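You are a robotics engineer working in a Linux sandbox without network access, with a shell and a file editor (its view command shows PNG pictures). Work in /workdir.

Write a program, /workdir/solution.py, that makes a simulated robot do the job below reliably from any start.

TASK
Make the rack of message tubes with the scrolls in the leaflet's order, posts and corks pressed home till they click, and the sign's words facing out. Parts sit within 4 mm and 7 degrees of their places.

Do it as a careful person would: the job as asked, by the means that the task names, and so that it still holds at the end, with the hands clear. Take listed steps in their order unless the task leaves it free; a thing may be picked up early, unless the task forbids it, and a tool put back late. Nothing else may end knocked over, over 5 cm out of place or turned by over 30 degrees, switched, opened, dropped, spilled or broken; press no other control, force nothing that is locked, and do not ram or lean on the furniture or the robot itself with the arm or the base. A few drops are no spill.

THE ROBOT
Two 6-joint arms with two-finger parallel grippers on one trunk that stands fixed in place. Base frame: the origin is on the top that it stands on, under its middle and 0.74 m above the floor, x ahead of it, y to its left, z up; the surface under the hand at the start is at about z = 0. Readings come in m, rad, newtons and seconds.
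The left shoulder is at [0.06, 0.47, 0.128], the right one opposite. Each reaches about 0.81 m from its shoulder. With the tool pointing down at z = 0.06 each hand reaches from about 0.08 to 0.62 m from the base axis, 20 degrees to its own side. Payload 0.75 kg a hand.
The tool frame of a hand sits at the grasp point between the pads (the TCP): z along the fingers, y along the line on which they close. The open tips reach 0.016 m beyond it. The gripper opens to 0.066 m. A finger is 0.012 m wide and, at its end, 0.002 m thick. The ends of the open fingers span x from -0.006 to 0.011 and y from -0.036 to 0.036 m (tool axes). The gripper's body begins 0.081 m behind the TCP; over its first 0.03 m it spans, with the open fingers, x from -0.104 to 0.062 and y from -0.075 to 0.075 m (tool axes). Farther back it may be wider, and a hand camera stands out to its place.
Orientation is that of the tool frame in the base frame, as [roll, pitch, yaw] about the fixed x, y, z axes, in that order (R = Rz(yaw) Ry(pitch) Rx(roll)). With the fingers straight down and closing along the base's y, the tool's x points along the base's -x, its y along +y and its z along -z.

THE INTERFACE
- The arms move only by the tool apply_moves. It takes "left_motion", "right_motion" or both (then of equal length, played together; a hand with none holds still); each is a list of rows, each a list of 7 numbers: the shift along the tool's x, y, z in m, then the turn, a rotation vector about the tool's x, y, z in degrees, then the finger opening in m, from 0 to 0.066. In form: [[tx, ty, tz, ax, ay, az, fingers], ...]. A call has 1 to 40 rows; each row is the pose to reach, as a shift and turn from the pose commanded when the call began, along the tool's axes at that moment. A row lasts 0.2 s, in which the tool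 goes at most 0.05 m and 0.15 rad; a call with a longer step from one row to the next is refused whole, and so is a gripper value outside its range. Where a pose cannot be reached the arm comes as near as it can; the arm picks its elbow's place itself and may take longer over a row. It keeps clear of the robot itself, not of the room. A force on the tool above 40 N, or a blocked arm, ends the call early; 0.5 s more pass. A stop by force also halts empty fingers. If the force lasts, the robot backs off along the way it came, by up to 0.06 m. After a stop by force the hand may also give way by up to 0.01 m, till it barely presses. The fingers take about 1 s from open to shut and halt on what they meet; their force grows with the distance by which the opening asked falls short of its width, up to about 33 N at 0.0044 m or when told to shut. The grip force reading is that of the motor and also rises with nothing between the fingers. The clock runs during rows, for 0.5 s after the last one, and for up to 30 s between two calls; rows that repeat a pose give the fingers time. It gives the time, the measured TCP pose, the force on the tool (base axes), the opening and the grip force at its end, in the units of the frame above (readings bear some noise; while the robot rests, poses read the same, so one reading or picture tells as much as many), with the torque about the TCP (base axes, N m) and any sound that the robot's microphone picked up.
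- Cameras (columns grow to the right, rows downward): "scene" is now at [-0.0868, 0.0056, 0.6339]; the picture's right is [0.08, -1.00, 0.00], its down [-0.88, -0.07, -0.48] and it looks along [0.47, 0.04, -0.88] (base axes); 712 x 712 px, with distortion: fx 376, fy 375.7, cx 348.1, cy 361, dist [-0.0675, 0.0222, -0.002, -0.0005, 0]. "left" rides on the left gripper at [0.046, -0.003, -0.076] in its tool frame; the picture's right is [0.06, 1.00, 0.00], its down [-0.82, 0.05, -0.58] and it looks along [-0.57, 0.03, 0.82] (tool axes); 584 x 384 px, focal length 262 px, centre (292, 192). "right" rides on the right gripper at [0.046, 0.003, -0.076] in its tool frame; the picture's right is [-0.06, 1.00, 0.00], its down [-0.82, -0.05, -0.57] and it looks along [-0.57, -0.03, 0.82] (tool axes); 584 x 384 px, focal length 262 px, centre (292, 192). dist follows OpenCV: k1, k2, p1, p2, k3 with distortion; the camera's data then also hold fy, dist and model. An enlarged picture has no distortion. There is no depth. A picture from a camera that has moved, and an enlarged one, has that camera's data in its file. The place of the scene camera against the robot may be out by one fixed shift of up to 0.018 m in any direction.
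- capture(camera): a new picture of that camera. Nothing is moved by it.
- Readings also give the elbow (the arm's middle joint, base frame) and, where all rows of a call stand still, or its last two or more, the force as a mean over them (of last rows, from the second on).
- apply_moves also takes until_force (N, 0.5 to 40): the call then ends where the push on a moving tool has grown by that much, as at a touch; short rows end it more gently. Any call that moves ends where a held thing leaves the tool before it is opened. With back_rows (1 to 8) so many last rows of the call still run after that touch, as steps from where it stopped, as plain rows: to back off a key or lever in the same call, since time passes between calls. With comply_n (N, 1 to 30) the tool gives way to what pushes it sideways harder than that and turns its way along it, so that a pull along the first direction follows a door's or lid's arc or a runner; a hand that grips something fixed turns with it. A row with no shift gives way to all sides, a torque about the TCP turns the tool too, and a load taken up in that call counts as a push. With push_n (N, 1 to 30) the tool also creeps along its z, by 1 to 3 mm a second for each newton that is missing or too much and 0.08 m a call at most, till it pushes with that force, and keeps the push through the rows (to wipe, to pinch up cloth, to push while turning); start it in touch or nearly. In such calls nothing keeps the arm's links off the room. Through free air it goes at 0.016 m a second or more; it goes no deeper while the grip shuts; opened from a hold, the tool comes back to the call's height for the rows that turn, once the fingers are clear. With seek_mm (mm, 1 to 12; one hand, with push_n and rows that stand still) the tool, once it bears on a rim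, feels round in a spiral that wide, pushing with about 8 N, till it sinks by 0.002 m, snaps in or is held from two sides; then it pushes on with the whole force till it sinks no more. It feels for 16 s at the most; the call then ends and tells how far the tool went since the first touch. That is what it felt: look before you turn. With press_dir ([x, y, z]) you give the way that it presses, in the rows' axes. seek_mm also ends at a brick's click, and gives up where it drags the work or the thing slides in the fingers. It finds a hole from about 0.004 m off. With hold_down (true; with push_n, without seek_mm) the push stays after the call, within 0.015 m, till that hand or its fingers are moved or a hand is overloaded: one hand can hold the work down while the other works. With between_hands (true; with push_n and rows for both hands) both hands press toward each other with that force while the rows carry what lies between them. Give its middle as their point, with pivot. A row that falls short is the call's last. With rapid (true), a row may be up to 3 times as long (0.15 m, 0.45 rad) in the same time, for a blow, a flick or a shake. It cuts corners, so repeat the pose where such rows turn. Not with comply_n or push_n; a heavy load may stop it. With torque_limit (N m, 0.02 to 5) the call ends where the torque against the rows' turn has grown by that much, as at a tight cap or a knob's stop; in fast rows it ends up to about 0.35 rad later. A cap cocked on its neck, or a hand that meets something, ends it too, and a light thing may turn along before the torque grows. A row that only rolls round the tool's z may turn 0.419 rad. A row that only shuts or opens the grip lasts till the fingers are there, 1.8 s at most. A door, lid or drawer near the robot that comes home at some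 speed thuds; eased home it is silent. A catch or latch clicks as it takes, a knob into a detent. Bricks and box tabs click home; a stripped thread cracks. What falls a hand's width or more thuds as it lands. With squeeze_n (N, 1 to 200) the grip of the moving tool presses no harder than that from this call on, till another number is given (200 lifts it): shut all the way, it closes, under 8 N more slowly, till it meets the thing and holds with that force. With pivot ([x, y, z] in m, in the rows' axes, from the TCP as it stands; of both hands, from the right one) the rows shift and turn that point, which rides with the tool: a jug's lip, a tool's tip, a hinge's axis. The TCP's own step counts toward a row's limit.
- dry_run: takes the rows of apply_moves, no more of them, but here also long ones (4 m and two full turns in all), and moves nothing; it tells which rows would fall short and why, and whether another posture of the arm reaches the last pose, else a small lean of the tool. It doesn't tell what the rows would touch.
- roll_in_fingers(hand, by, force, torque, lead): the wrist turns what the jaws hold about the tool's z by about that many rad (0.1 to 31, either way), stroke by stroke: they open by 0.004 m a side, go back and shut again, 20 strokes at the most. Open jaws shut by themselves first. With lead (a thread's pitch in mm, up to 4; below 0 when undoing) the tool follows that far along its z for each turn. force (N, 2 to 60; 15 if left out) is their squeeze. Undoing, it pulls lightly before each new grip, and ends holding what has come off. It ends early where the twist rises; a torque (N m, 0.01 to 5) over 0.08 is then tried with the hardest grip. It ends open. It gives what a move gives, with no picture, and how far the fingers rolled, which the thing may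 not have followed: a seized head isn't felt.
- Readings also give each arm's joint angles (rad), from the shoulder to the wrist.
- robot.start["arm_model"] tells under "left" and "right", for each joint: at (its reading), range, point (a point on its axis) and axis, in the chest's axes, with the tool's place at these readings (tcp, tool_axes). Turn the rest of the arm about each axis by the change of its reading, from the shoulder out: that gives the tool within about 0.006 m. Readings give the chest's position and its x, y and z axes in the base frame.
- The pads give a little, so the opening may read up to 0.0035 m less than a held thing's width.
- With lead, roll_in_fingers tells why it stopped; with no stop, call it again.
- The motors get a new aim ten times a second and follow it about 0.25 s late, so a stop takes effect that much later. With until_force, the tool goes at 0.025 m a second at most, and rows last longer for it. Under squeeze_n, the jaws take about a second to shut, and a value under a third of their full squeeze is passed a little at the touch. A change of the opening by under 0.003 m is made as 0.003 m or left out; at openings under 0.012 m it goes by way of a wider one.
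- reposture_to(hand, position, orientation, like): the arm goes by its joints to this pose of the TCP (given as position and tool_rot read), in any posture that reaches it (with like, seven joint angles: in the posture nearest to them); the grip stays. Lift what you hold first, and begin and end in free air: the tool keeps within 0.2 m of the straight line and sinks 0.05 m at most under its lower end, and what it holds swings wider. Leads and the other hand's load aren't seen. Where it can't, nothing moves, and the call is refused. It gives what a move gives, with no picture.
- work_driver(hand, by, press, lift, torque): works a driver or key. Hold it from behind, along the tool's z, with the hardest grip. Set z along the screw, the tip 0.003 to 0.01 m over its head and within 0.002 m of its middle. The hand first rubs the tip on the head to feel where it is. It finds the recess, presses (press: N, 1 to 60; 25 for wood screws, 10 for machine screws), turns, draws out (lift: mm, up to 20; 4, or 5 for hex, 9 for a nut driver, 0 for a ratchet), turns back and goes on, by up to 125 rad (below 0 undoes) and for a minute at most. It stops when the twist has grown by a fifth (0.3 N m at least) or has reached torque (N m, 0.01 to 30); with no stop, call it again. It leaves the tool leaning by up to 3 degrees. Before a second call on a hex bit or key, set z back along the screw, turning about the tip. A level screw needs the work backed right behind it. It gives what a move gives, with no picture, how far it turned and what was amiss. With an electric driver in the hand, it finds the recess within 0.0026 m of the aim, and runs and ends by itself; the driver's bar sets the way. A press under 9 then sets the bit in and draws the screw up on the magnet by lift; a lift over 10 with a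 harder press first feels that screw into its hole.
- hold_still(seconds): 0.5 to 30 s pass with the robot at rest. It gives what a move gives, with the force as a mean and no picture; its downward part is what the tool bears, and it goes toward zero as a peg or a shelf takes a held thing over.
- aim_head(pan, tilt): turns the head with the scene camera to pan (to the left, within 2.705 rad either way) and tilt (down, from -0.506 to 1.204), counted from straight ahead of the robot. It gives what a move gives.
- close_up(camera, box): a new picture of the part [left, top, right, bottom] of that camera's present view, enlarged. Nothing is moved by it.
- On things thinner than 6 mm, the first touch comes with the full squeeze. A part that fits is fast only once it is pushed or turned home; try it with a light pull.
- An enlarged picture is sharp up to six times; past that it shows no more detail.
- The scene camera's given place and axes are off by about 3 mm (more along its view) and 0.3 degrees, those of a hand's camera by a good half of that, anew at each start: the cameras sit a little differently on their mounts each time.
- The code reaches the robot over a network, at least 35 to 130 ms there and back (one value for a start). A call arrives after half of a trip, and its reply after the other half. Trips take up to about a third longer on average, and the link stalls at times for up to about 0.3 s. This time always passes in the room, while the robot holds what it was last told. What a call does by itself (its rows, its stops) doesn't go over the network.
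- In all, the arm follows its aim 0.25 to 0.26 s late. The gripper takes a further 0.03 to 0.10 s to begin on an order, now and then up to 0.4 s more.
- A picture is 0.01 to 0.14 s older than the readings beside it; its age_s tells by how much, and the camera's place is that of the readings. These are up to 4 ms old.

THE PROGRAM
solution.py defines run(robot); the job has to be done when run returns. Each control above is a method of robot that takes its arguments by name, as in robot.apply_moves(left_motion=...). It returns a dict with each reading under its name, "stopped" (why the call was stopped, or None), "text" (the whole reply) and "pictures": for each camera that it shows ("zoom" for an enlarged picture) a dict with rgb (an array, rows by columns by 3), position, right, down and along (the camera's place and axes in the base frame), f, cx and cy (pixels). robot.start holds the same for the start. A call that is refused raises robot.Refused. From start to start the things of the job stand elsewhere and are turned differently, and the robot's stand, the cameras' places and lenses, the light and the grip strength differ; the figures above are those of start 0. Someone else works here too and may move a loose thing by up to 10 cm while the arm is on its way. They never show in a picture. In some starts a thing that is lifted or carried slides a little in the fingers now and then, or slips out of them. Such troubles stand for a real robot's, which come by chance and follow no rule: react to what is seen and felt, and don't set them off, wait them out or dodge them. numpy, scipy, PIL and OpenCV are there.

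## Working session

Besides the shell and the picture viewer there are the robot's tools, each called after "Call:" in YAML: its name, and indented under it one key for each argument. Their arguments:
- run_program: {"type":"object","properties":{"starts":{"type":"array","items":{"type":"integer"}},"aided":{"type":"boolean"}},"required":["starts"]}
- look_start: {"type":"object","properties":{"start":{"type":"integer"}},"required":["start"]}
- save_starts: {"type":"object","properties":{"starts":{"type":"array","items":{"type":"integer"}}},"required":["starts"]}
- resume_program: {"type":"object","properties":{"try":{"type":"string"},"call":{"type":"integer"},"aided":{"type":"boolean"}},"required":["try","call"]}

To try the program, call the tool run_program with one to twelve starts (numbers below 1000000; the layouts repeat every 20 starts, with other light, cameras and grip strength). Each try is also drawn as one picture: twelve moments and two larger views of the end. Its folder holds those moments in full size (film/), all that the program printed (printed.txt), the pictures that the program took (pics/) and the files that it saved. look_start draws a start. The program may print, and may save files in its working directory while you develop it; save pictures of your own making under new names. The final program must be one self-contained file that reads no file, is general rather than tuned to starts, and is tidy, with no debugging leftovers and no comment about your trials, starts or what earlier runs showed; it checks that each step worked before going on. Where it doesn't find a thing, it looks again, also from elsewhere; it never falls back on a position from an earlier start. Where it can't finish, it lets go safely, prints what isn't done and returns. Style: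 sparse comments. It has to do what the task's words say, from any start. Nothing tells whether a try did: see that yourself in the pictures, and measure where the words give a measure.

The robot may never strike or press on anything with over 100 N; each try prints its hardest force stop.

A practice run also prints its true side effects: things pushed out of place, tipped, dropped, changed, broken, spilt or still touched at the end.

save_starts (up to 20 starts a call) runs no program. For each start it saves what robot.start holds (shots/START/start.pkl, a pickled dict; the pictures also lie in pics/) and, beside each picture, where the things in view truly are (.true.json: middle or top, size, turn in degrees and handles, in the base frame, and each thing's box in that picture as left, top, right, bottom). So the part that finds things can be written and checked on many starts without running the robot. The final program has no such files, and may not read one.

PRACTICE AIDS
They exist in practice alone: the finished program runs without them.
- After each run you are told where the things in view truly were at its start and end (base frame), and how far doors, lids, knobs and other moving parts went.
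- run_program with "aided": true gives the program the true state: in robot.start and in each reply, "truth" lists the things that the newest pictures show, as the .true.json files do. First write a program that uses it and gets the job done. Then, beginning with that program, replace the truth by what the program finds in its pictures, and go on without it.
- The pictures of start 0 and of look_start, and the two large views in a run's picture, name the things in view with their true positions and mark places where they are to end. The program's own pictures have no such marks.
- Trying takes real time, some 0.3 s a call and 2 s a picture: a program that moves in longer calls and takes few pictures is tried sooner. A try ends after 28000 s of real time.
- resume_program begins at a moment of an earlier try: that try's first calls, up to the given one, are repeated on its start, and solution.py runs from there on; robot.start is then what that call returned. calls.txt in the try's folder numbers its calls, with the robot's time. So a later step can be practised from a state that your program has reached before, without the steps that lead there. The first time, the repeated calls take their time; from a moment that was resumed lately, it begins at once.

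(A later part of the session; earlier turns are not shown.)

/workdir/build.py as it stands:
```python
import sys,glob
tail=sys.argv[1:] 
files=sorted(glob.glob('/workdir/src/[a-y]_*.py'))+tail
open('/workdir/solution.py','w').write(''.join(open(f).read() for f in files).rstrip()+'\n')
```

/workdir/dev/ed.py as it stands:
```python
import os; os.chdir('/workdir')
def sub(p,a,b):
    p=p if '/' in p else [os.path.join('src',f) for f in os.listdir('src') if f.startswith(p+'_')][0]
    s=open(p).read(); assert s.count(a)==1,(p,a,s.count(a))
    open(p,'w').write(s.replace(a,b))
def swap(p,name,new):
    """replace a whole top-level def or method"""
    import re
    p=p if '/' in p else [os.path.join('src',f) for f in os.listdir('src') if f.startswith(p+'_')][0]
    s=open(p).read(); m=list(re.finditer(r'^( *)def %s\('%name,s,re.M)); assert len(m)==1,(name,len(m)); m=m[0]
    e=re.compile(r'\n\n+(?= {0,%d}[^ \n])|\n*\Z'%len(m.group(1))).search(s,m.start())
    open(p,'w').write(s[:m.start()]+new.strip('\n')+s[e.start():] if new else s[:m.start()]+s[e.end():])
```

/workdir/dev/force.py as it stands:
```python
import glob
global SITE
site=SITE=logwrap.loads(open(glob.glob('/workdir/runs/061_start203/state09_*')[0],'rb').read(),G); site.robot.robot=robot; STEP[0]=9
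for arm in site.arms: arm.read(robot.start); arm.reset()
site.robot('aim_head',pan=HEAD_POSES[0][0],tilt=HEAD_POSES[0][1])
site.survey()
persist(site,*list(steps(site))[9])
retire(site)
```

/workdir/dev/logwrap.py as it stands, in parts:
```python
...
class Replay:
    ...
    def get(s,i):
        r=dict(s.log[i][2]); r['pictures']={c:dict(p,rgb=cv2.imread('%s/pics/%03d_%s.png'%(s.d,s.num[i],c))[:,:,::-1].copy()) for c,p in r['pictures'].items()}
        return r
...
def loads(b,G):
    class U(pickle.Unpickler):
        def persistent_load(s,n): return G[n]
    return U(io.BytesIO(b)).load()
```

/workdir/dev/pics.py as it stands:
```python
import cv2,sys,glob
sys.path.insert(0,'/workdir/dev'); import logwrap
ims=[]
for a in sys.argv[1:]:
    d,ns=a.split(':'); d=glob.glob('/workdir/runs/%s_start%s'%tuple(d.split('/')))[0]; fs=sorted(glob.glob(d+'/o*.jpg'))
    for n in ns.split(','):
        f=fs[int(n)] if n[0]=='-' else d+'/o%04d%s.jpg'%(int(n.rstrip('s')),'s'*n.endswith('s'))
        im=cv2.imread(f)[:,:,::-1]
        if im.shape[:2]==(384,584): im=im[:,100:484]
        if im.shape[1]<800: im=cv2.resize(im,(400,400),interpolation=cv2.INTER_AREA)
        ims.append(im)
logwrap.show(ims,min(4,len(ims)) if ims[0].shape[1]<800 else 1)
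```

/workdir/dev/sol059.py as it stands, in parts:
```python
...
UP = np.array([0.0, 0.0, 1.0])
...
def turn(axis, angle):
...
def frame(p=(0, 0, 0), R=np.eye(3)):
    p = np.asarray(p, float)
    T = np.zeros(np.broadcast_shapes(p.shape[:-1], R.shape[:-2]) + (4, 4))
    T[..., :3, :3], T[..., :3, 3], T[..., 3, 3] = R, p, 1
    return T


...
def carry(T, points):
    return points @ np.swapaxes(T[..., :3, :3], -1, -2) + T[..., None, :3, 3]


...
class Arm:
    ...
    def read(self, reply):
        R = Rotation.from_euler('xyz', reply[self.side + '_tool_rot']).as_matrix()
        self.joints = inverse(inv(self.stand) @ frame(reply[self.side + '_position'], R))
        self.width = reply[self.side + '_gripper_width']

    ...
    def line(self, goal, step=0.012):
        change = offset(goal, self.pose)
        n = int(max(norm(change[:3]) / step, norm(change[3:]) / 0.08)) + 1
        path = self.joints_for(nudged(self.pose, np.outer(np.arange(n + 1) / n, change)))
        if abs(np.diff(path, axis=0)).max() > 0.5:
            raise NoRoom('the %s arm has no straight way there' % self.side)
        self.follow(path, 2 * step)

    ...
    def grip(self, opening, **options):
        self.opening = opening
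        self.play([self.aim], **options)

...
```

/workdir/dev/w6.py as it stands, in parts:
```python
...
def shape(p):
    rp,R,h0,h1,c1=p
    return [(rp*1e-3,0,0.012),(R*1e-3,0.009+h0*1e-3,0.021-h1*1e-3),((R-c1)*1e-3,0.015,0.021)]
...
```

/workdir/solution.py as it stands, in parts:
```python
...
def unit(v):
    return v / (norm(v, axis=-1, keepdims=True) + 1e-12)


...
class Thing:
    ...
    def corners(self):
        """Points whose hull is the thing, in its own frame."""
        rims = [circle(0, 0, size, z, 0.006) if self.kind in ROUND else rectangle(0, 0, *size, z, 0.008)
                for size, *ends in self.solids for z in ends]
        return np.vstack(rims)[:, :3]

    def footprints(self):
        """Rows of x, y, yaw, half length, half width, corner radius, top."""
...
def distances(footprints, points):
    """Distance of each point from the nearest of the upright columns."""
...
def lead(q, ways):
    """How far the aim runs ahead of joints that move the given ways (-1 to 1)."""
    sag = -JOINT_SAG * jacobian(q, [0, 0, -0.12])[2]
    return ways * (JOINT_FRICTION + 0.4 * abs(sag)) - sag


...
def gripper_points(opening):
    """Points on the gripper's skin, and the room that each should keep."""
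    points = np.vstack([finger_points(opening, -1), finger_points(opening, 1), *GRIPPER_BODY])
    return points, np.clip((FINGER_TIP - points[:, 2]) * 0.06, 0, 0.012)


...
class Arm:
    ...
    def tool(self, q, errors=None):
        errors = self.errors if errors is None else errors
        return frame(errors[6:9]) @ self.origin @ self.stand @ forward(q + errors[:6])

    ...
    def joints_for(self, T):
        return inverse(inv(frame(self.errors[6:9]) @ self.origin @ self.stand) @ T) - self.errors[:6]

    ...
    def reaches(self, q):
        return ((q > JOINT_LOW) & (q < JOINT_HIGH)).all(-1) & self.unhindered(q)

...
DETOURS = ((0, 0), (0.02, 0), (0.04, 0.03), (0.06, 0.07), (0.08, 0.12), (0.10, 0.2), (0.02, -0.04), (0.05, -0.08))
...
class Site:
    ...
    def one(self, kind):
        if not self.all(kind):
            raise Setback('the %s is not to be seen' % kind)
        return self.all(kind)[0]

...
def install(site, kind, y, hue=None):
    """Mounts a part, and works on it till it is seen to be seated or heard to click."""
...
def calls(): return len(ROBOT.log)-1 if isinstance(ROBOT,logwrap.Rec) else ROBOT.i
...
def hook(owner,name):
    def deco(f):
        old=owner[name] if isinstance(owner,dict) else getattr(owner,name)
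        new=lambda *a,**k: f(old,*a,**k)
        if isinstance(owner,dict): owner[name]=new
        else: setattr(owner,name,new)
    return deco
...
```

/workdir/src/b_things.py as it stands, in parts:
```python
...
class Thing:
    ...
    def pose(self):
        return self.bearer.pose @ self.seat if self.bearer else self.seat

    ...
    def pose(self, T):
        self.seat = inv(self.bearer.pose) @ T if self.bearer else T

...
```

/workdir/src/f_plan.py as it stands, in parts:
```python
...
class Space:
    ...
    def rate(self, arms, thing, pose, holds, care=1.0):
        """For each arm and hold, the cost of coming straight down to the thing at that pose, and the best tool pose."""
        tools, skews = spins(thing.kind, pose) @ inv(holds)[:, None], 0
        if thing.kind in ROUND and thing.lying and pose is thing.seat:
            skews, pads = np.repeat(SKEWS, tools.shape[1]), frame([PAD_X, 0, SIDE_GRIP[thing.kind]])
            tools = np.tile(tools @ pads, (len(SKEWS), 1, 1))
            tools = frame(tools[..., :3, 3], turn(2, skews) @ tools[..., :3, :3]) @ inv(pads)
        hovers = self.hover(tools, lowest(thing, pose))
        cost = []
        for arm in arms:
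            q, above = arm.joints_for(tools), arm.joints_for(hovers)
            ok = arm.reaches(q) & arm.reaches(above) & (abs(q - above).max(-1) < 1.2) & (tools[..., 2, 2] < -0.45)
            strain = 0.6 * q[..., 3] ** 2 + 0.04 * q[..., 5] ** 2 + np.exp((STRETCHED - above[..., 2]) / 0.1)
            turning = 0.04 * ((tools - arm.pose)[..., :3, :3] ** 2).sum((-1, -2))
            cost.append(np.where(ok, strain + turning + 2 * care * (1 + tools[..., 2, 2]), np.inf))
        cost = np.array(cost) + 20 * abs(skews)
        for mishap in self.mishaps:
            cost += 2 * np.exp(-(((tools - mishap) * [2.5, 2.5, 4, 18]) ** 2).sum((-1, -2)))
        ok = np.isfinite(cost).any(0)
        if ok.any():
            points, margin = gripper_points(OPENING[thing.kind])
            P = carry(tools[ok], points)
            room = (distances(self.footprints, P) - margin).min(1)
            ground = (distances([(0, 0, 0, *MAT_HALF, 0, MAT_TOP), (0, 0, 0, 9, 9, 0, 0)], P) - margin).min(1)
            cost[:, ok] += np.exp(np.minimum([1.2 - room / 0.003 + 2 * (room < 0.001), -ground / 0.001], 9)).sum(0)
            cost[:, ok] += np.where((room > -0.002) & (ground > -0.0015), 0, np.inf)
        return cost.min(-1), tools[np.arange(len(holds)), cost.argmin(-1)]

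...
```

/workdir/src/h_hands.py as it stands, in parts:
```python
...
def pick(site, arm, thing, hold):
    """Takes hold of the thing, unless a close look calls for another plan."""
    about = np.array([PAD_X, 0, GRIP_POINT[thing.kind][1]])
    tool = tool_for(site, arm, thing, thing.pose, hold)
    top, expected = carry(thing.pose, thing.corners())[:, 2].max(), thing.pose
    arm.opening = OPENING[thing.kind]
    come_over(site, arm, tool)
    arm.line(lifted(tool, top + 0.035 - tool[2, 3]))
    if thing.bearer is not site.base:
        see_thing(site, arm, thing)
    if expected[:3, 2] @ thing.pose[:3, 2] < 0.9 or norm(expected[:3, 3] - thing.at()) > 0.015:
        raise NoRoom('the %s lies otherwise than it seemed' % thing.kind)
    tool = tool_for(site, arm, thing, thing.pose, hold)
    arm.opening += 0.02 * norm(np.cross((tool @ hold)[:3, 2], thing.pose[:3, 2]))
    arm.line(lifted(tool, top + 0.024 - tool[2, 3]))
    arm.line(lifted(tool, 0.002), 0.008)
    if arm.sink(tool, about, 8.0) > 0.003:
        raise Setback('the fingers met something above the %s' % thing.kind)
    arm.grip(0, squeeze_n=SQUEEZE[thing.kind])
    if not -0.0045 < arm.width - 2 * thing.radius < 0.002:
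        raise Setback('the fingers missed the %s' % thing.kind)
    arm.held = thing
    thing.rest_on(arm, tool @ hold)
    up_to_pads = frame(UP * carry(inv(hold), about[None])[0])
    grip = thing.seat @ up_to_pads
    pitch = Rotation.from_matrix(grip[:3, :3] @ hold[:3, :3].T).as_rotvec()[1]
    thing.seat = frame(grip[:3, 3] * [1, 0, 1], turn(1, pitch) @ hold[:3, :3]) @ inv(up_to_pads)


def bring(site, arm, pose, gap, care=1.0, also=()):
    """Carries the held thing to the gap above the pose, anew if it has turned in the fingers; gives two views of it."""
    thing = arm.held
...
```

Call:
resume_program:
  try: "059_start203"
  call: 288
  aided: true

```text
start 203: the program ran to its end; ended at 882 s after 262 calls; force stops 0; side effects: none; picture: runs/063_start203/film.png
truly, at the start (base frame, m): rack top plate middle [0.27, 0.015, 0.021], turned -90.0 degrees; message tube middle [0.491, 0.413, 0.053], turned 81.0 degrees; pink message scroll middle [0.437, -0.292, 0.046], turned -90.0 degrees; message tube middle [0.585, 0.303, 0.012], turned 84.0 degrees; yellow message scroll middle [0.437, -0.151, 0.046], turned -90.0 degrees; message tube middle [0.325, 0.308, 0.053], turned -26.0 degrees; green message scroll middle [0.437, -0.339, 0.046], turned -90.0 degrees; message tube middle [0.49, 0.114, 0.053], turned -2.0 degrees; blue message scroll middle [0.437, -0.198, 0.046], turned -90.0 degrees; message tube middle [0.447, 0.119, 0.053], turned -109.0 degrees; purple message scroll middle [0.437, -0.245, 0.046], turned -90.0 degrees; rack sign middle [0.27, -0.225, 0.025], turned -90.0 degrees; rack post middle [0.214, 0.102, 0.019], turned -5.0 degrees; rack post middle [0.238, 0.318, 0.019], turned -140.0 degrees;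 cork stopper middle [0.346, 0.376, 0.021], turned -38.0 degrees; cork stopper middle [0.392, 0.29, 0.021], turned 95.0 degrees
truly, at the end (base frame, m): rack top plate middle [0.386, 0.014, 0.069], turned -90.0 degrees; message tube middle [0.386, 0.015, 0.063], turned 42.0 degrees; pink message scroll middle [0.437, -0.292, 0.046], turned -90.0 degrees; message tube middle [0.612, 0.141, 0.022], turned -170.0 degrees; yellow message scroll middle [0.438, -0.151, 0.046], turned -91.0 degrees; message tube middle [0.386, -0.066, 0.063], turned -57.0 degrees; green message scroll middle [0.437, -0.339, 0.046], turned -90.0 degrees; message tube middle [0.385, 0.054, 0.063], turned -24.0 degrees; blue message scroll middle [0.437, -0.198, 0.046], turned -90.0 degrees; message tube middle [0.386, -0.025, 0.063], turned -129.0 degrees; purple message scroll middle [0.437, -0.245, 0.046], turned -90.0 degrees; rack sign middle [0.27, -0.225, 0.025], turned -90.0 degrees; rack post middle [0.386, 0.124, 0.051], turned -96.0 degrees; rack post middle [0.387, -0.096, 0.051], turned 65.0 degrees; cork stopper middle [0.346, 0.376, 0.021], turned -38.0 degrees; cork stopper middle [0.392, 0.29, 0.021], turned 95.0 degrees
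setback: the tube has left its place
setback: the tube can't be gripped as it is needed
setback: the tube can't be gripped as it is needed
setback: the tube can't be gripped as it is needed
setback: the tube is not where it was
setback: the tube can't be gripped as it is needed
not done too many setbacks
```

```bash
cd /workdir; grep -vE "^\[37\]|peck" runs/063_start203/notes.txt | cut -c1-170 | head -70; ls runs/063_start203/*.jpg | sed 's#.*/##' | tr '\n' ' '
```

```text
[42]   fit tube r7 [-2.8  1.6 -0.  -0.1 -0.8  7.3] 0.476 unlocated
[42]   fit tube r7 [-2.5  1.6  0.4 -0.3 -2.2  8.3] 0.354 unlocated
[42] ENDS tube up -0.0 0.0105 0.133 
[45]   sink 1 [-0.8 -0.3 -0.5 -1.8 -0.4 -2.9] push 0.4 snap
[46]   grip 0 25.5
[51]   fit tube r4 [-1.6  3.1 -0.6 18.9 -4.3  0.4] 0.134 unlocated
[51]   fit tube r12 [  1.9   4.1  -5.6 116.  -55.8   3. ] 0.283 unlocated
[51]   fit tube r12 [ -0.5   0.7   0.5 -65.5  60.7 -11.1] 0.135 unlocated
[51]   fit tube r12 [ -2.5  -3.7  -9.3 -99.6  56.8  -2.2] 0.135 unlocated
[51]   fit tube r12 [  6.1   8.9  -7.4  28.5 -23.    7.2] 0.181 unlocated
[51]   fit tube r12 [  1.9   3.3  -3.4 -12.    6.7  -0.3] 0.194 unlocated
[51]   fit tube r12 [-0.4 -0.   0.1 -1.4  4.   0.3] 0.292 unlocated
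[51]   fit tube r12 [-1.2 -0.3  2.6 -4.   4.7  0.2] 0.29 unlocated
[51] ENDS tube up 1.0 0.133 0.101 
[51]   fit base r5 [-0.6  0.1  0.   0.1  1.  -2.9] 0.371 unlocated
[51]   fit base r16 [-0.  -0.   0.   0.1  0.9  0. ] 0.373 unlocated
[51] ENTER tube left tilt 53
[56]   sink 2 [-0.7  2.6 -1.3 -4.7  9.3  0. ] push 0.6 snap
[56] ENTERED 1
[57] ENTER tube left tilt 62
[58]   sink 0 [  3.4  -4.8  14.5 -26.4  -9.4  11.2] push 8.6 snap
[58] ENTERED 0
[61]   fit tube r4 [ 0.6  0.3  2.2  4.2 -2.7  0.1] 0.185 unlocated
[61]   fit tube r12 [ -4.9 -10.9   1.1 -58.1  13.   -0.7] 0.226 unlocated
[61]   fit tube r12 [  0.8   5.3   3.3  67.8 -20.3  -4.8] 0.215 unlocated
[61]   fit tube r12 [ -0.2  -1.9   5.6  44.5 -27.3  -0.5] 0.183 unlocated
[61]   fit tube r12 [  -0.8   -4.3    2.3 -163.8   83.3   -0.2] 0.209 unlocated
[61]   fit tube r12 [ -1.7  -4.6  -2.3 -28.8  18.9   2.8] 0.206 unlocated
[61]   fit tube r12 [ -4.9 -10.9   1.1 -58.1  13.   -0.7] 0.226 unlocated
[61]   fit tube r12 [  1.4   5.6   4.  102.9 -46.1   2. ] 0.188 unlocated
[61] ENDS tube up 1.0 0.101 0.138 
[61]   fit base r5 [-0.1 -0.2  0.1  1.2  1.3  0.2] 0.52 unlocated
[61] ENTER tube left tilt 62
[62]   sink 0 [  2.5  -6.7  15.5 -33.4  -9.3   7.4] push 9.1 snap
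[62] ENTERED 0
[65]   fit tube r4 [ 1.4 -0.8  0.5 -0.8 -7.3  0.3] 0.202 unlocated
[65]   fit tube r12 [ -4.1  -9.7   0.7 -47.1  15.3  -1. ] 0.202 unlocated
[65]   fit tube r12 [  1.4   7.1  -0.6 153.6 -57.5  -4.2] 0.207 unlocated
[65]   fit tube r12 [ -0.3  -0.4  -1.6  33.3 -22.3  -0.9] 0.167 unlocated
[65]   fit tube r12 [  -0.5   -1.7    4.1 -191.4   99.4   -7.7] 0.197 unlocated
[65]   fit tube r12 [ -2.6  -3.9  -2.8 -35.9  23.    3.3] 0.215 unlocated
[65]   fit tube r12 [ -4.1  -9.7   0.7 -47.1  15.3  -1. ] 0.202 unlocated
[65]   fit tube r12 [  -1.9   -5.5    3.7 -180.6   77.5   -4.6] 0.163 unlocated
[65] ENDS tube up 1.0 0.138 0.139 
[65]   fit base r5 [-0.1 -0.1  0.1  0.8  1.1 -0.3] 0.516 unlocated
[65] ENTER tube left tilt 63
[66]   sink 0 [  3.   -5.5  16.2 -36.   -9.6  14. ] push 9.0 snap
[66] ENTERED 0
[69]   fit tube r4 [ 0.5  0.  -1.5 -4.7 -9.7  0.4] 0.175 unlocated
[69]   fit tube r12 [ -4.6  -8.6   1.8 -91.7  39.4  -2.9] 0.194 unlocated
[69]   fit tube r12 [  0.7   4.7   1.5 113.6 -46.6   0.5] 0.189 unlocated
[69]   fit tube r12 [ -0.4  -0.6   5.   73.4 -43.9  -0.3] 0.181 unlocated
[69]   fit tube r12 [ -3.3  -4.9   3.9 -73.   32.3   0.1] 0.212 unlocated
[69]   fit tube r12 [-0.5  0.4 -6.9 -7.2  4.7  0.8] 0.202 unlocated
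[69]   fit tube r12 [ -4.6  -8.6   1.8 -91.7  39.4  -2.9] 0.194 unlocated
[69]   fit tube r12 [ -6.6 -10.9   3.9 -55.9  35.5  -2.4] 0.2 unlocated
[69] ENDS tube up 1.0 0.139 0.0939 
[69]   fit base r5 [ 0.  -0.1 -0.1 -0.  -1.7 -0.2] 0.484 unlocated
[69] ENTER tube left tilt 63
[70]   sink 0 [  2.8  -3.1  15.  -26.2  -7.1  14.8] push 9.4 snap
[70] ENTERED 0
[73]   fit tube r4 [  0.7   0.4   0.3  -4.3 -10.    0.4] 0.196 unlocated
[73]   fit tube r12 [  0.3   1.    0.  -10.3   1.6  -0.2] 0.212 unlocated
[73]   fit tube r12 [ -0.2   2.4   1.1 134.6 -48.   -1.9] 0.201 unlocated
[73]   fit tube r12 [  0.   -0.1   0.5  27.6 -17.6  -0.9] 0.19 unlocated
[73]   fit tube r12 [  -3.5   -6.     3.  -106.    46.5   -2. ] 0.195 unlocated
[73]   fit tube r12 [-2.7 -3.1 -3.3 10.   2.2  6.2] 0.231 unlocated
[73]   fit tube r12 [  0.3   1.    0.  -10.3   1.6  -0.2] 0.212 unlocated
[73]   fit tube r12 [  2.    6.    3.4  95.4 -39.9   2.4] 0.167 unlocated
[73] ENDS tube up 1.0 0.0939 0.139 
o0037s.jpg o0042.jpg o0051.jpg o0051s.jpg o0061.jpg o0061s.jpg o0065.jpg o0065s.jpg o0069.jpg o0069s.jpg o0073.jpg o0073s.jpg o0080.jpg o0080s.jpg o0085s.jpg o0110s.jpg o0149s.jpg o0187s.jpg o0219s.jpg o0224.jpg o0262s.jpg 
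```

```bash
cd /workdir; grep -E "^\[37\].*(PLAN|SURVEY)" runs/063_start203/notes.txt | cut -c1-200; python3 dev/pics.py 063/203:42,51,51s,61,61s,80,80s,110s
```

```text
[37] SURVEY c[-19 360  21]:1.39 c[ 17 176  21]:1.39 c[131   8  20]:1.35 c[ 27 274  20]:1.26 c[   2 -410   10]:1.25 t[315 265  12]:0.78
[37] PLAN tube cost 16.4 left from [315.  264.8  11.9] up -0.0 pitch 52 goal cpu 1.1
```

View /workdir/v/a.png

```text
read_image /workdir/v/a.png failed: ret.returncode=1, ret.stderr=b'convert: the picture is 7052x1440 pixels; each side may be at most 4096\n'
```

```bash
cd /workdir; python3 dev/pics.py 063/203:42,51,51s,61,61s,80,80s; python3 -c "
import cv2; a=cv2.imread('v/a.png'); print(a.shape); cv2.imwrite('v/a.png',cv2.resize(a,(1600,a.shape[0]*1600//a.shape[1]),interpolation=cv2.INTER_AREA))"
```

```text
(800, 1600, 3)
```

View /workdir/v/a.png

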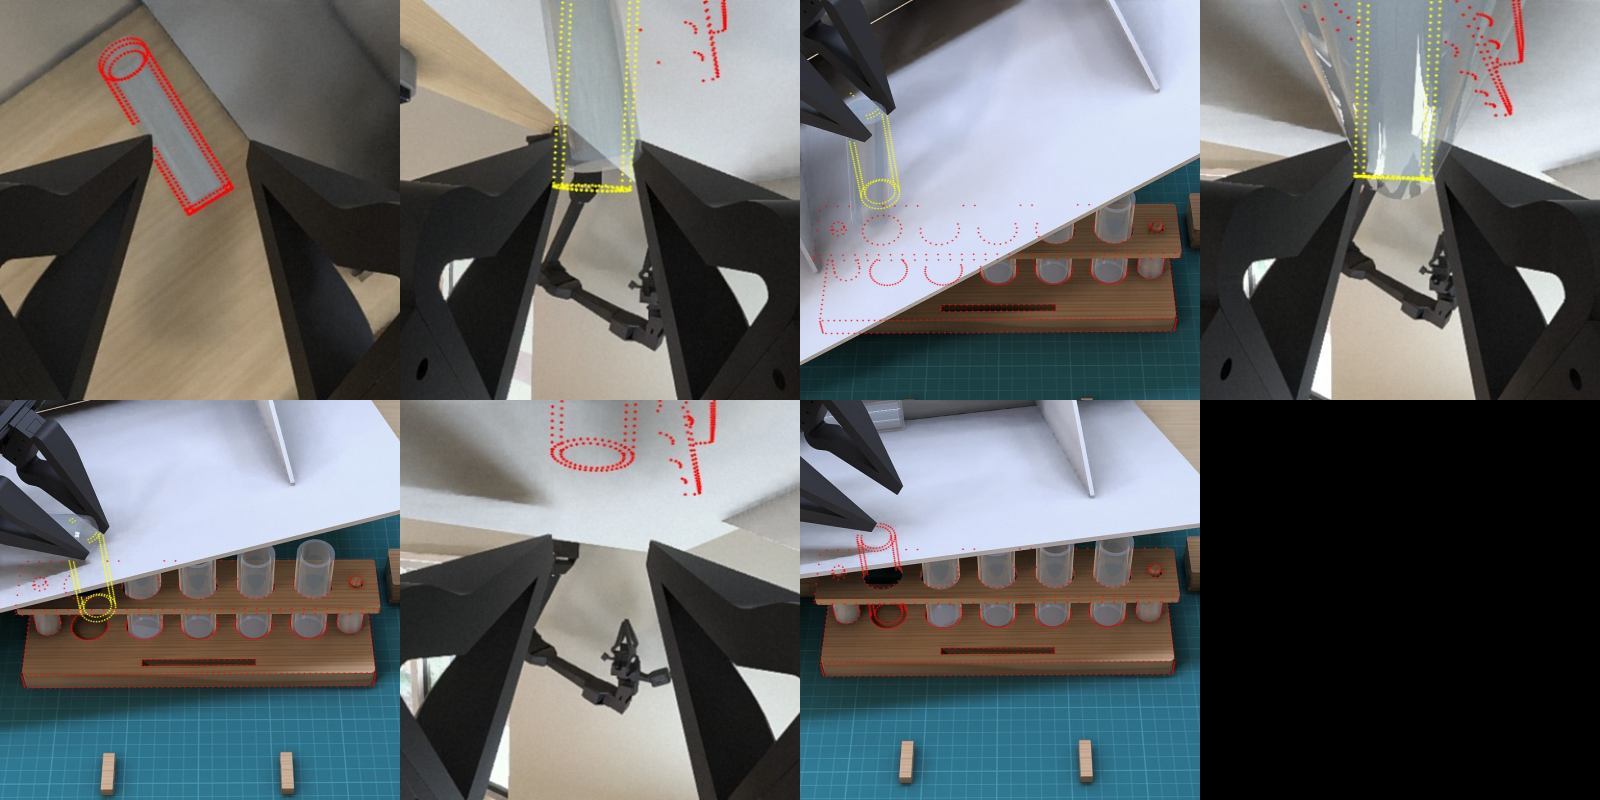

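```bash
cd /workdir; ls runs/063_start203/pics | grep png | sed -n 14,20p | tr '\n' ' '; python3 - <<'E'
import cv2,numpy as np,glob
d='runs/063_start203/pics/'
f=sorted(glob.glob(d+'*.png'))
a=cv2.imread(f[13]); b=cv2.imread(f[14]); c=cv2.imread('runs/059_start203/pics/366_zoom.png')
cv2.imwrite('v/a.png',np.hstack([cv2.resize(a[20:230,160:370],(640,640),interpolation=cv2.INTER_CUBIC),cv2.resize(b,(640,640)),cv2.resize(c[280:500,280:500],(640,640),interpolation=cv2.INTER_CUBIC)]))
E
```

```text
371_left.png 372_zoom.png 381_left.png 382_zoom.png 391_left.png 392_zoom.png 395_left.png 
```

View /workdir/v/a.png

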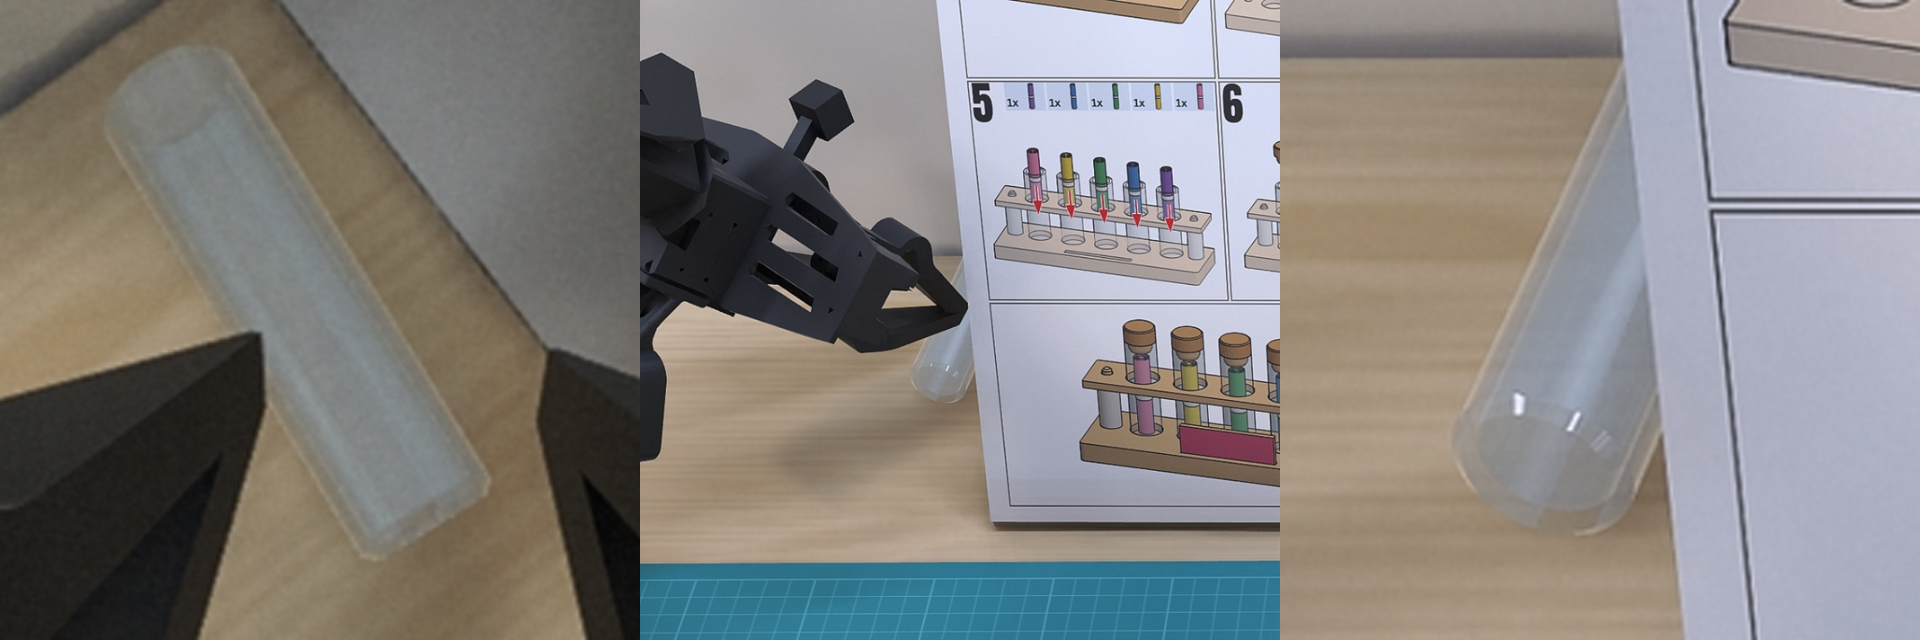

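```bash
cd /workdir; python3 - <<'E'
exec(open('/workdir/dev/ed.py').read())
sub('f',"20 * abs(skews)","40 * abs(skews)")
sub('h',"""    arm.opening += 0.02 * norm(np.cross((tool @ hold)[:3, 2], thing.pose[:3, 2]))
""","""    ends = np.outer([0, thing.length], UP)
    swing = max(carry(tool @ hold, ends) - carry(thing.pose, ends), key=norm)
    arm.opening += 0.02 * norm(swing) / thing.length
""")
sub('h',"""    thing.seat = frame(grip[:3, 3] * [1, 0, 1], turn(1, pitch) @ hold[:3, :3]) @ inv(up_to_pads)
""","""    thing.seat = frame(grip[:3, 3] * [1, 0, 1], turn(1, pitch) @ hold[:3, :3]) @ inv(up_to_pads)
    # Gripped askew, the part's far end may have swung under something.
    if norm(swing) > 0.005:
        arm.line(frame(0.003 * UP - swing) @ arm.pose)
""")
E
python3 build.py dev/devtail.py
```

```text
(no output)
```

Call:
resume_program:
  try: "059_start203"
  call: 288
  aided: true

```text
start 203: the program ran to its end; ended at 779 s after 220 calls; force stops 0; side effects: none; picture: runs/064_start203/film.png
truly, at the start (base frame, m): rack top plate middle [0.27, 0.015, 0.021], turned -90.0 degrees; message tube middle [0.491, 0.413, 0.053], turned 81.0 degrees; pink message scroll middle [0.437, -0.292, 0.046], turned -90.0 degrees; message tube middle [0.585, 0.303, 0.012], turned 84.0 degrees; yellow message scroll middle [0.437, -0.151, 0.046], turned -90.0 degrees; message tube middle [0.325, 0.308, 0.053], turned -26.0 degrees; green message scroll middle [0.437, -0.339, 0.046], turned -90.0 degrees; message tube middle [0.49, 0.114, 0.053], turned -2.0 degrees; blue message scroll middle [0.437, -0.198, 0.046], turned -90.0 degrees; message tube middle [0.447, 0.119, 0.053], turned -109.0 degrees; purple message scroll middle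 [0.437, -0.245, 0.046], turned -90.0 degrees; rack sign middle [0.27, -0.225, 0.025], turned -90.0 degrees; rack post middle [0.214, 0.102, 0.019], turned -5.0 degrees; rack post middle [0.238, 0.318, 0.019], turned -140.0 degrees; cork stopper middle [0.346, 0.376, 0.021], turned -38.0 degrees; cork stopper middle [0.392, 0.29, 0.021], turned 95.0 degrees
truly, at the end (base frame, m): rack top plate middle [0.387, 0.014, 0.069], turned -90.0 degrees; message tube middle [0.387, 0.014, 0.063], turned 43.0 degrees; pink message scroll middle [0.437, -0.292, 0.046], turned -90.0 degrees; message tube middle [0.387, 0.094, 0.063], turned -68.0 degrees; yellow message scroll middle [0.433, -0.154, 0.046], turned -95.0 degrees; message tube middle [0.387, -0.065, 0.063], turned -56.0 degrees; green message scroll middle [0.437, -0.339, 0.046], turned -90.0 degrees; message tube middle [0.387, 0.054, 0.063], turned -24.0 degrees; blue message scroll middle [0.433, -0.201, 0.046], turned -104.0 degrees; message tube middle [0.386, -0.025, 0.063], turned -129.0 degrees; purple message scroll middle [0.437, -0.245, 0.046], turned -90.0 degrees; rack sign middle [0.27, -0.225, 0.025], turned -90.0 degrees; rack post middle [0.387, 0.125, 0.051], turned -96.0 degrees; rack post middle [0.387, -0.095, 0.051], turned 65.0 degrees; cork stopper middle [0.346, 0.376, 0.021], turned -38.0 degrees; cork stopper middle [0.392, 0.29, 0.021], turned 95.0 degrees
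setback: no room for the left hand with the tube
setback: the tube has left its place
```

```bash
cd /workdir; grep -vE "peck|fit " runs/064_start203/notes.txt | grep -vE "^\[37\] ENDS" | cut -c1-170 | head -90
```

```text
[37] SURVEY c[-19 360  20]:1.39 c[ 17 177  20]:1.39 c[131   8  20]:1.35 c[ 27 274  21]:1.26 c[   2 -410   11]:1.25 t[315 265  12]:0.83
[37] STEP 9 tube 0.08
[37] PLAN tube cost 28.3 left from [315.1 264.8  11.9] up -0.0 pitch 52 goal cpu 1.3
[42] ENDS tube up -0.0 0.0133 0.117 
[45]   sink 1 [ 0.1 -0.3 -0.1 -2.2  1.3 -0.3] push -0.7 snap
[46]   grip 0 27.3
[52] ENDS tube up 0.7 0.117 0.0958 
[52] SETBACK no room for the left hand with the tube
[52] RECOVER
[81] SURVEY c[-19 360  21]:1.39 c[ 17 177  20]:1.39 c[ 27 275  20]:1.26 c[   2 -410   10]:1.25
[81] PLAN tube cost 6.33 left from [-149.2  431.6  293.6] up -0.1 pitch 97 (array([-78.7, 326.8,  22.7]), 0) cpu 1.5
[88]   sink 1 [-0.1  0.2  3.6  5.5  6.2 -3.8] push 2.5 snap
[88] LETGO tube [ 0.   0.  -0.4]
[90]   grip 35 34.8
[91] PLAN tube cost 3.12 left from [-100.1  290.2   22.8] up 0.0 pitch 42 goal cpu 1.3
[95] ENDS tube up -0.0 0.0958 0.0761 
[98]   sink 1 [ 0.3  1.5 -1.   4.  -0.8 -1. ] push -2.0 snap
[99]   grip 0 24.6
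[104] ENDS tube up 1.0 0.0761 0.0426 
[104] ENTER tube left tilt 43
[108]   sink 1 [-0.9  0.4  0.8 -0.6 -1.4 -2.6] push 3.1 snap
[108] ENTERED 1
[109] ENTER tube left tilt 42
[110]   sink 0 [  9.9 -12.4  38.1 -69.2 -54.3   3.4] push 26.8 snap
[110] ENTERED 0
[113] ENDS tube up 1.0 0.0426 0.0962 
[113] ENTER tube left tilt 43
[114]   sink 0 [  8.2 -11.2  30.2 -50.5 -46.    7.5] push 20.6 snap
[114] ENTERED 0
[117] ENDS tube up 1.0 0.0962 0.192 
[117] ENTER tube left tilt 46
[118]   sink 0 [  5.8  -8.7  27.3 -45.6 -39.7   7.9] push 19.3 snap
[118] ENTERED 0
[121] ENDS tube up 1.0 0.192 0.103 
[121] ENTER tube left tilt 45
[122]   sink 0 [  5.7  -7.   26.9 -49.5 -37.    9.6] push 19.8 snap
[122] ENTERED 0
[125] ENDS tube up 1.0 0.103 0.0848 
[127]   sink 2 [ 0.6  0.7  5.6 -2.  -0.9  8.7] push 4.2 snap
[127] LETGO tube [ 5.5 -9.4 27.8]
[129]   grip 35 34.8
[132] INSPECT tube 0 -2.98
[132] RECOVER
[137] INSPECT tube 0 -4.12
[137] SETBACK the tube has left its place
[137] RECOVER
[171] ENDS tube up 0.0 0 0.0344 
[171] ENDS cork up 1.0 0.1 0.742 
[171] SURVEY c[-19 360  21]:1.39 c[ 27 275  20]:1.26 c[   2 -410   10]:1.25 t[-27 192  22]:0.99 c[ 21 185  20]:1.27
[171] PLAN tube cost 5.86 left from [-26.8 192.3  22.1] up 0.0 pitch -90 (array([-121.2,  233.2,   22.7]), 0) cpu 1.5
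[176] ENDS tube up 0.0 0.0344 0.0826 
[179]   sink 1 [ 0.2  0.5 -0.   4.7  5.2  1.8] push -1.9 snap
[180]   grip 0 23.5
[185] ENDS tube up -0.0 0.0826 0.122 
[187]   sink 1 [-1.2  0.4  4.   3.6  5.8  2.1] push 6.4 snap
[187] LETGO tube [ 0.  0. -0.]
[189]   grip 35 34.5
[190] PLAN tube cost 3.17 left from [-101.2  270.4   22.8] up 0.0 pitch 42 goal cpu 1.2
[194] ENDS tube up 0.0 0.122 0.14 
[197]   sink 1 [-0.7 -0.6  0.5 -3.6  5.7  1.3] push 1.4 snap
[198]   grip 0 24.6
[203] ENDS tube up 1.0 0.14 0.179 
[203] ENTER tube left tilt 42
[207]   sink 1 [ 0.3  0.5 -0.1  1.9  1.3  7.6] push -1.2 snap
[207] ENTERED 1
[208] ENTER tube left tilt 41
[210]   sink 1 [ 0.2  0.6 -0.3  0.7  0.   0.6] push 0.3 snap
[210] ENTERED 1
[211]   sink 1 [ 0.2 -0.1  4.6  1.6  1.2  0. ] push 2.8 snap
[211] LETGO tube [ 0.4  0.6 -0.7]
[213]   grip 35 34.5
[216] INSPECT tube 1 -0.677
[216] RECOVER
```

View /workdir/runs/064_start203/film.png

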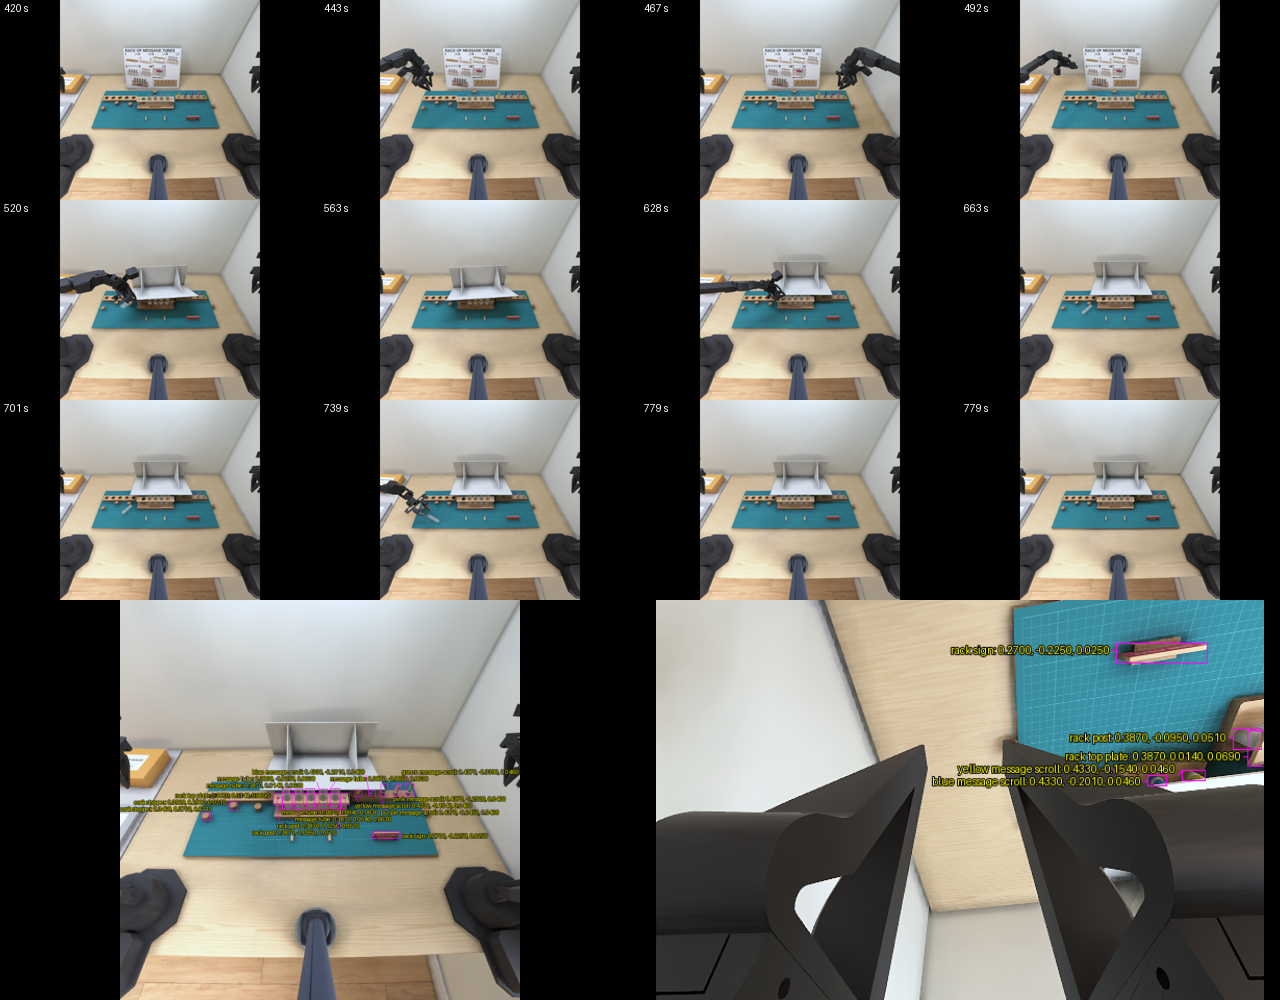

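```bash
cd /workdir; cat > dev/p8.py <<'E'
import sys; sys.path.insert(0,'/workdir/dev')
exec(open('/workdir/solution.py').read())
import glob
d='/workdir/runs/064_start203'; ROBOT=logwrap.Replay(d,stop=50); f=glob.glob(d+'/state09_*')[0]; ROBOT.i=int(f[:-4].split('_')[-1])
s=SITE=logwrap.loads(open(f,'rb').read(),G); s.robot.robot=ROBOT
lf=s.one('leaflet').footprints()
@hook(Arm,'play')
def _(old,a,aims,**k):
    if a.held:
        for q in [a.aim]+list(aims):
            T=a.tool(q); P=carry(T@a.held.seat,a.held.corners()); Gp=carry(T,gripper_points(.03)[0])
            print(calls()+1,'tcp',T[:3,3]*1e3,'far',(T@a.held.seat)[:3,3]*1e3,'room load %.0f hand %.0f'%(distances(lf,P).min()*1e3,distances(lf,Gp).min()*1e3))
    old(a,aims,**k)
try: install(s,'tube',0.08)
except logwrap.Done: pass
print([np.array(r)*1e3 for r in lf][::3])
for i in range(44,52): r=ROBOT.log[i][2]; print(i,r['t'],r.get('left_ft_force'),r.get('heard'))
E
python3 dev/p8.py
```

```text
47 tcp [276.2 274.   19.7] far [338.5 221.5  16.2] room load -24 hand 12
47 tcp [281.4 275.7  25. ] far [343.7 223.2  22.7] room load -22 hand 14
47 tcp [285.7 285.7  25.8] far [348.  233.2  23.5] room load -12 hand 24
47 tcp [289.9 295.8  26.6] far [352.2 243.3  24.3] room load -2 hand 33
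47 tcp [294.1 305.8  27.5] far [356.4 253.3  25.2] room load 8 hand 39
47 tcp [298.4 315.8  28.3] far [360.7 263.3  26. ] room load 18 hand 46
48 tcp [298.4 315.8  28.3] far [360.7 263.3  26. ] room load 18 hand 46
48 tcp [300.4 314.5  51.7] far [362.9 262.1  51.9] room load 17 hand 49
48 tcp [299.8 314.6  63.3] far [362.3 262.2  63.5] room load 17 hand 53
48 tcp [299.2 314.7  74.8] far [361.7 262.3  75.1] room load 17 hand 53
48 tcp [298.6 314.8  86.4] far [361.1 262.4  86.7] room load 17 hand 53
48 tcp [298.  314.8  98. ] far [360.5 262.5  98.3] room load 17 hand 53
48 tcp [297.4 314.9 109.6] far [359.9 262.6 109.9] room load 17 hand 54
48 tcp [296.8 315.  121.2] far [359.3 262.7 121.5] room load 17 hand 54
48 tcp [296.1 315.1 132.8] far [358.6 262.8 133.1] room load 17 hand 54
48 tcp [295.5 315.2 144.3] far [358.  262.9 144.7] room load 17 hand 54
48 tcp [294.8 315.3 155.9] far [357.3 263.  156.2] room load 17 hand 54
48 tcp [294.2 315.4 167.5] far [356.7 263.1 167.8] room load 17 hand 54
48 tcp [293.5 315.5 179. ] far [356.  263.2 179.3] room load 18 hand 55
49 tcp [293.5 315.5 179. ] far [356.  263.2 179.3] room load 18 hand 55
49 tcp [287.6 306.  178.9] far [344.1 247.2 178.5] room load 2 hand 45
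49 tcp [281.6 296.6 178.9] far [331.4 232.  177.4] room load -12 hand 37
49 tcp [275.4 287.3 179. ] far [318.  217.8 176.3] room load -17 hand 31
49 tcp [269.  278.1 179.2] far [303.9 204.5 175. ] room load -18 hand 25
49 tcp [262.5 269.  179.5] far [289.2 192.2 173.6] room load -12 hand 21
49 tcp [255.8 260.1 179.9] far [274.2 181.1 172.1] room load -1 hand 14
49 tcp [248.9 251.3 180.4] far [258.8 171.  170.5] room load 8 hand 17
49 tcp [241.9 242.7 180.9] far [243.3 162.1 168.8] room load 18 hand 20
49 tcp [234.8 234.2 181.6] far [227.9 154.3 167. ] room load 29 hand 25
49 tcp [227.4 225.8 182.4] far [212.5 147.6 165.2] room load 35 hand 32
49 tcp [220.  217.6 183.2] far [197.3 141.9 163.3] room load 41 hand 39
49 tcp [212.4 209.6 184.1] far [182.6 137.2 161.4] room load 48 hand 48
49 tcp [204.7 201.8 185.2] far [168.3 133.5 159.4] room load 56 hand 56
49 tcp [196.8 194.1 186.3] far [154.6 130.6 157.4] room load 64 hand 63
49 tcp [188.8 186.6 187.5] far [141.6 128.5 155.4] room load 71 hand 54
49 tcp [180.7 179.3 188.8] far [129.3 126.9 153.4] room load 79 hand 53
49 tcp [172.5 172.1 190.2] far [117.8 125.9 151.3] room load 86 hand 57
49 tcp [164.2 165.2 191.7] far [107.2 125.2 149.3] room load 94 hand 58
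49 tcp [155.8 158.5 193.3] far [ 97.4 124.8 147.4] room load 102 hand 63
49 tcp [147.3 151.9 195. ] far [ 88.5 124.5 145.5] room load 110 hand 71
49 tcp [138.7 145.6 196.7] far [ 80.5 124.2 143.7] room load 119 hand 80
49 tcp [130.  139.4 198.5] far [ 73.3 123.7 142.1] room load 127 hand 92
49 tcp [121.2 133.5 200.5] far [ 66.9 123.  140.6] room load 136 hand 104
49 tcp [112.4 127.7 202.5] far [ 61.3 121.9 139.2] room load 145 hand 111
49 tcp [103.5 122.2 204.6] far [ 56.2 120.3 138.1] room load 154 hand 115
49 tcp [ 94.5 116.9 206.7] far [ 51.8 118.2 137.3] room load 164 hand 121
49 tcp [ 85.5 111.8 209. ] far [ 47.7 115.4 136.8] room load 173 hand 127
49 tcp [ 76.4 107.  211.3] far [ 44.  112.  136.6] room load 183 hand 135
49 tcp [ 67.3 102.3 213.7] far [ 40.6 107.9 136.9] room load 189 hand 140
49 tcp [ 58.2  97.9 216.1] far [ 37.2 103.1 137.5] room load 193 hand 146
49 tcp [ 49.   93.7 218.7] far [ 33.9  97.6 138.7] room load 1000 hand 154
49 tcp [ 39.8  89.7 221.3] far [ 30.4  91.4 140.3] room load 1000 hand 162
49 tcp [ 30.6  86.  224. ] far [ 26.6  84.6 142.6] room load 1000 hand 172
49 tcp [ 21.4  82.5 226.7] far [ 22.5  77.2 145.4] room load 1000 hand 182
50 tcp [ 21.4  82.5 226.7] far [ 22.5  77.2 145.4] room load 1000 hand 182
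50 tcp [ 26.   82.7 208.9] far [ 24.6  79.1 127.5] room load 1000 hand 167
50 tcp [ 25.2  82.1 199.9] far [ 23.8  78.3 118.5] room load 1000 hand 163
50 tcp [ 23.8  81.  190.9] far [ 22.5  77.  109.5] room load 1000 hand 160
50 tcp [ 22.8  80.2 181.9] far [ 21.5  76.  100.5] room load 1000 hand 156
50 tcp [ 21.9  79.6 172.9] far [20.8 75.3 91.5] room load 180 hand 152
[array([292.8,  23.8,  -9.8, 100. , 212.5,   0. ,  25.7]), array([338.5,  23.4,  -9.8, 100. , 212.5,   0. , 103.3]), array([384.2,  23. ,  -9.8, 100. , 212.5,   0. , 180.8]), array([429.9,  22.6,  -9.8, 100. , 212.5,   0. , 258.3])]
44 484.6 [3.8, -1.0, 5.9] None
45 485.4 [6.0, -0.1, 6.0] None
46 486.9 [9.0, -0.1, 8.0] None
47 488.5 [-19.9, 0.0, 2.5] None
48 491.7 [2.2, -0.5, -7.1] None
49 499.2 [10.4, -5.8, -1.4] None
50 500.8 [4.3, -0.2, 9.4] NoneTraceback (most recent call last):
  File "/workdir/dev/p8.py", line 17, in <module>
    for i in range(44,52): r=ROBOT.log[i][2]; print(i,r['t'],r.get('left_ft_force'),r.get('heard'))
                                                      ~^^^^^
KeyError: 't'
```

```bash
cd /workdir; cat > dev/p9.py <<'E'
import sys; sys.path.insert(0,'/workdir/dev')
exec(open('/workdir/solution.py').read())
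import glob
d='/workdir/runs/064_start203'; ROBOT=logwrap.Replay(d,stop=50); f=glob.glob(d+'/state09_*')[0]; ROBOT.i=int(f[:-4].split('_')[-1])
s=SITE=logwrap.loads(open(f,'rb').read(),G); s.robot.robot=ROBOT
@hook(Space,'route')
def _(old,self,arm,goal):
    if arm.held:
        points, margin = gripper_points(max(arm.opening, 0.03))
        load = carry(arm.held.seat, arm.held.corners())
        points, margin = np.vstack([points, load]), np.r_[margin, np.zeros(len(load))]
        for up, inward in DETOURS:
            between = np.linspace(arm.aim, goal, 5)[1:-1]
            T = arm.tool(between)
            vias = arm.joints_for(frame(up * UP + inward * unit((arm.shoulder - T[:, :3, 3]) * [1, 1, 0])) @ T)
            print(up,inward,arm.reaches(vias),abs(vias - between).max(1),vias[:,3:].ravel())
            vias = [between[1]] if not up else list(vias[arm.reaches(vias) & (abs(vias - between).max(1) < 1.2)])
            path = np.vstack([np.linspace(a, b, 8) for a, b in zip([arm.aim] + vias, vias + [goal])])[2:-2]
            drooping = np.array([q - lead(q, ways) for q, ways in zip(path, np.sign(np.gradient(path, axis=0)))])
            print('   ',(distances(self.footprints, carry(arm.tool(drooping), points)) - margin).min(1)[:12]*1e3)
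    return old(self,arm,goal)
try: install(s,'tube',0.08)
except logwrap.Done: pass
E
python3 dev/p9.py
```

```text
0 0 [ True  True  True] [0. 0. 0.] [-0.6  1.  -1.3 -0.7  1.2 -0.3 -0.8  1.3  0.7]
    [-21.7  -0.4  14.7  33.9  42.   33.8  33.8  40.5  57.4  47.2  41.3  40.2]
0.02 0 [ True  True  True] [0.1 0.1 0.1] [-0.5  1.1 -1.3 -0.6  1.2 -0.3 -0.8  1.3  0.7]
    [-13.6 -21.7 -18.5 -12.5   2.3  11.9  15.2  22.4  31.5  41.6  52.2  46.6]
0.04 0.03 [ True  True  True] [0.1 0.1 0.1] [-0.5  1.1 -1.3 -0.7  1.2 -0.3 -0.8  1.4  0.7]
    [-11.5 -18.3  -6.9  11.6  29.7  50.1  50.1  57.4  66.2  75.9  85.5  80.5]
0.06 0.07 [ True  True  True] [0.3 0.3 0.3] [-0.5  1.1 -1.3 -0.7  1.2 -0.3 -0.8  1.4  0.7]
    [ -7.8  -8.6  13.7  41.1  67.   94.5  94.5 100.7 108.9 118.3 127.4 125.3]
0.08 0.12 [ True  True  True] [0.4 0.4 0.4] [-0.5  1.1 -1.3 -0.7  1.3 -0.3 -0.8  1.4  0.7]
    [ -2.8   8.7  42.5  77.8 111.6 146.3 146.3 153.9 160.8 169.  178.2 179.9]
0.1 0.2 [ True  True  True] [0.7 0.7 0.7] [-0.6  1.2 -1.3 -0.7  1.4 -0.3 -0.8  1.5  0.7]
    [ 10.7  45.7  90.4 136.3 180.8 225.6 224.4 234.7 240.6 247.6 255.4 261. ]
0.02 -0.04 [ True  True  True] [0.4 0.3 0.3] [-0.5  1.2 -1.4 -0.6  1.3 -0.4 -0.7  1.4  0.6]
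    [-17.3 -27.7 -25.7 -17.2 -12.1  -1.  -15.6  -7.    0.5  10.6  18.9  16.2]
0.05 -0.08 [False False False] [1.  1.1 1.1] [-0.4  1.5 -1.6 -0.6  1.6 -0.7 -0.7  1.7  0.3]
    [14.7 42.  40.5 47.2]
```

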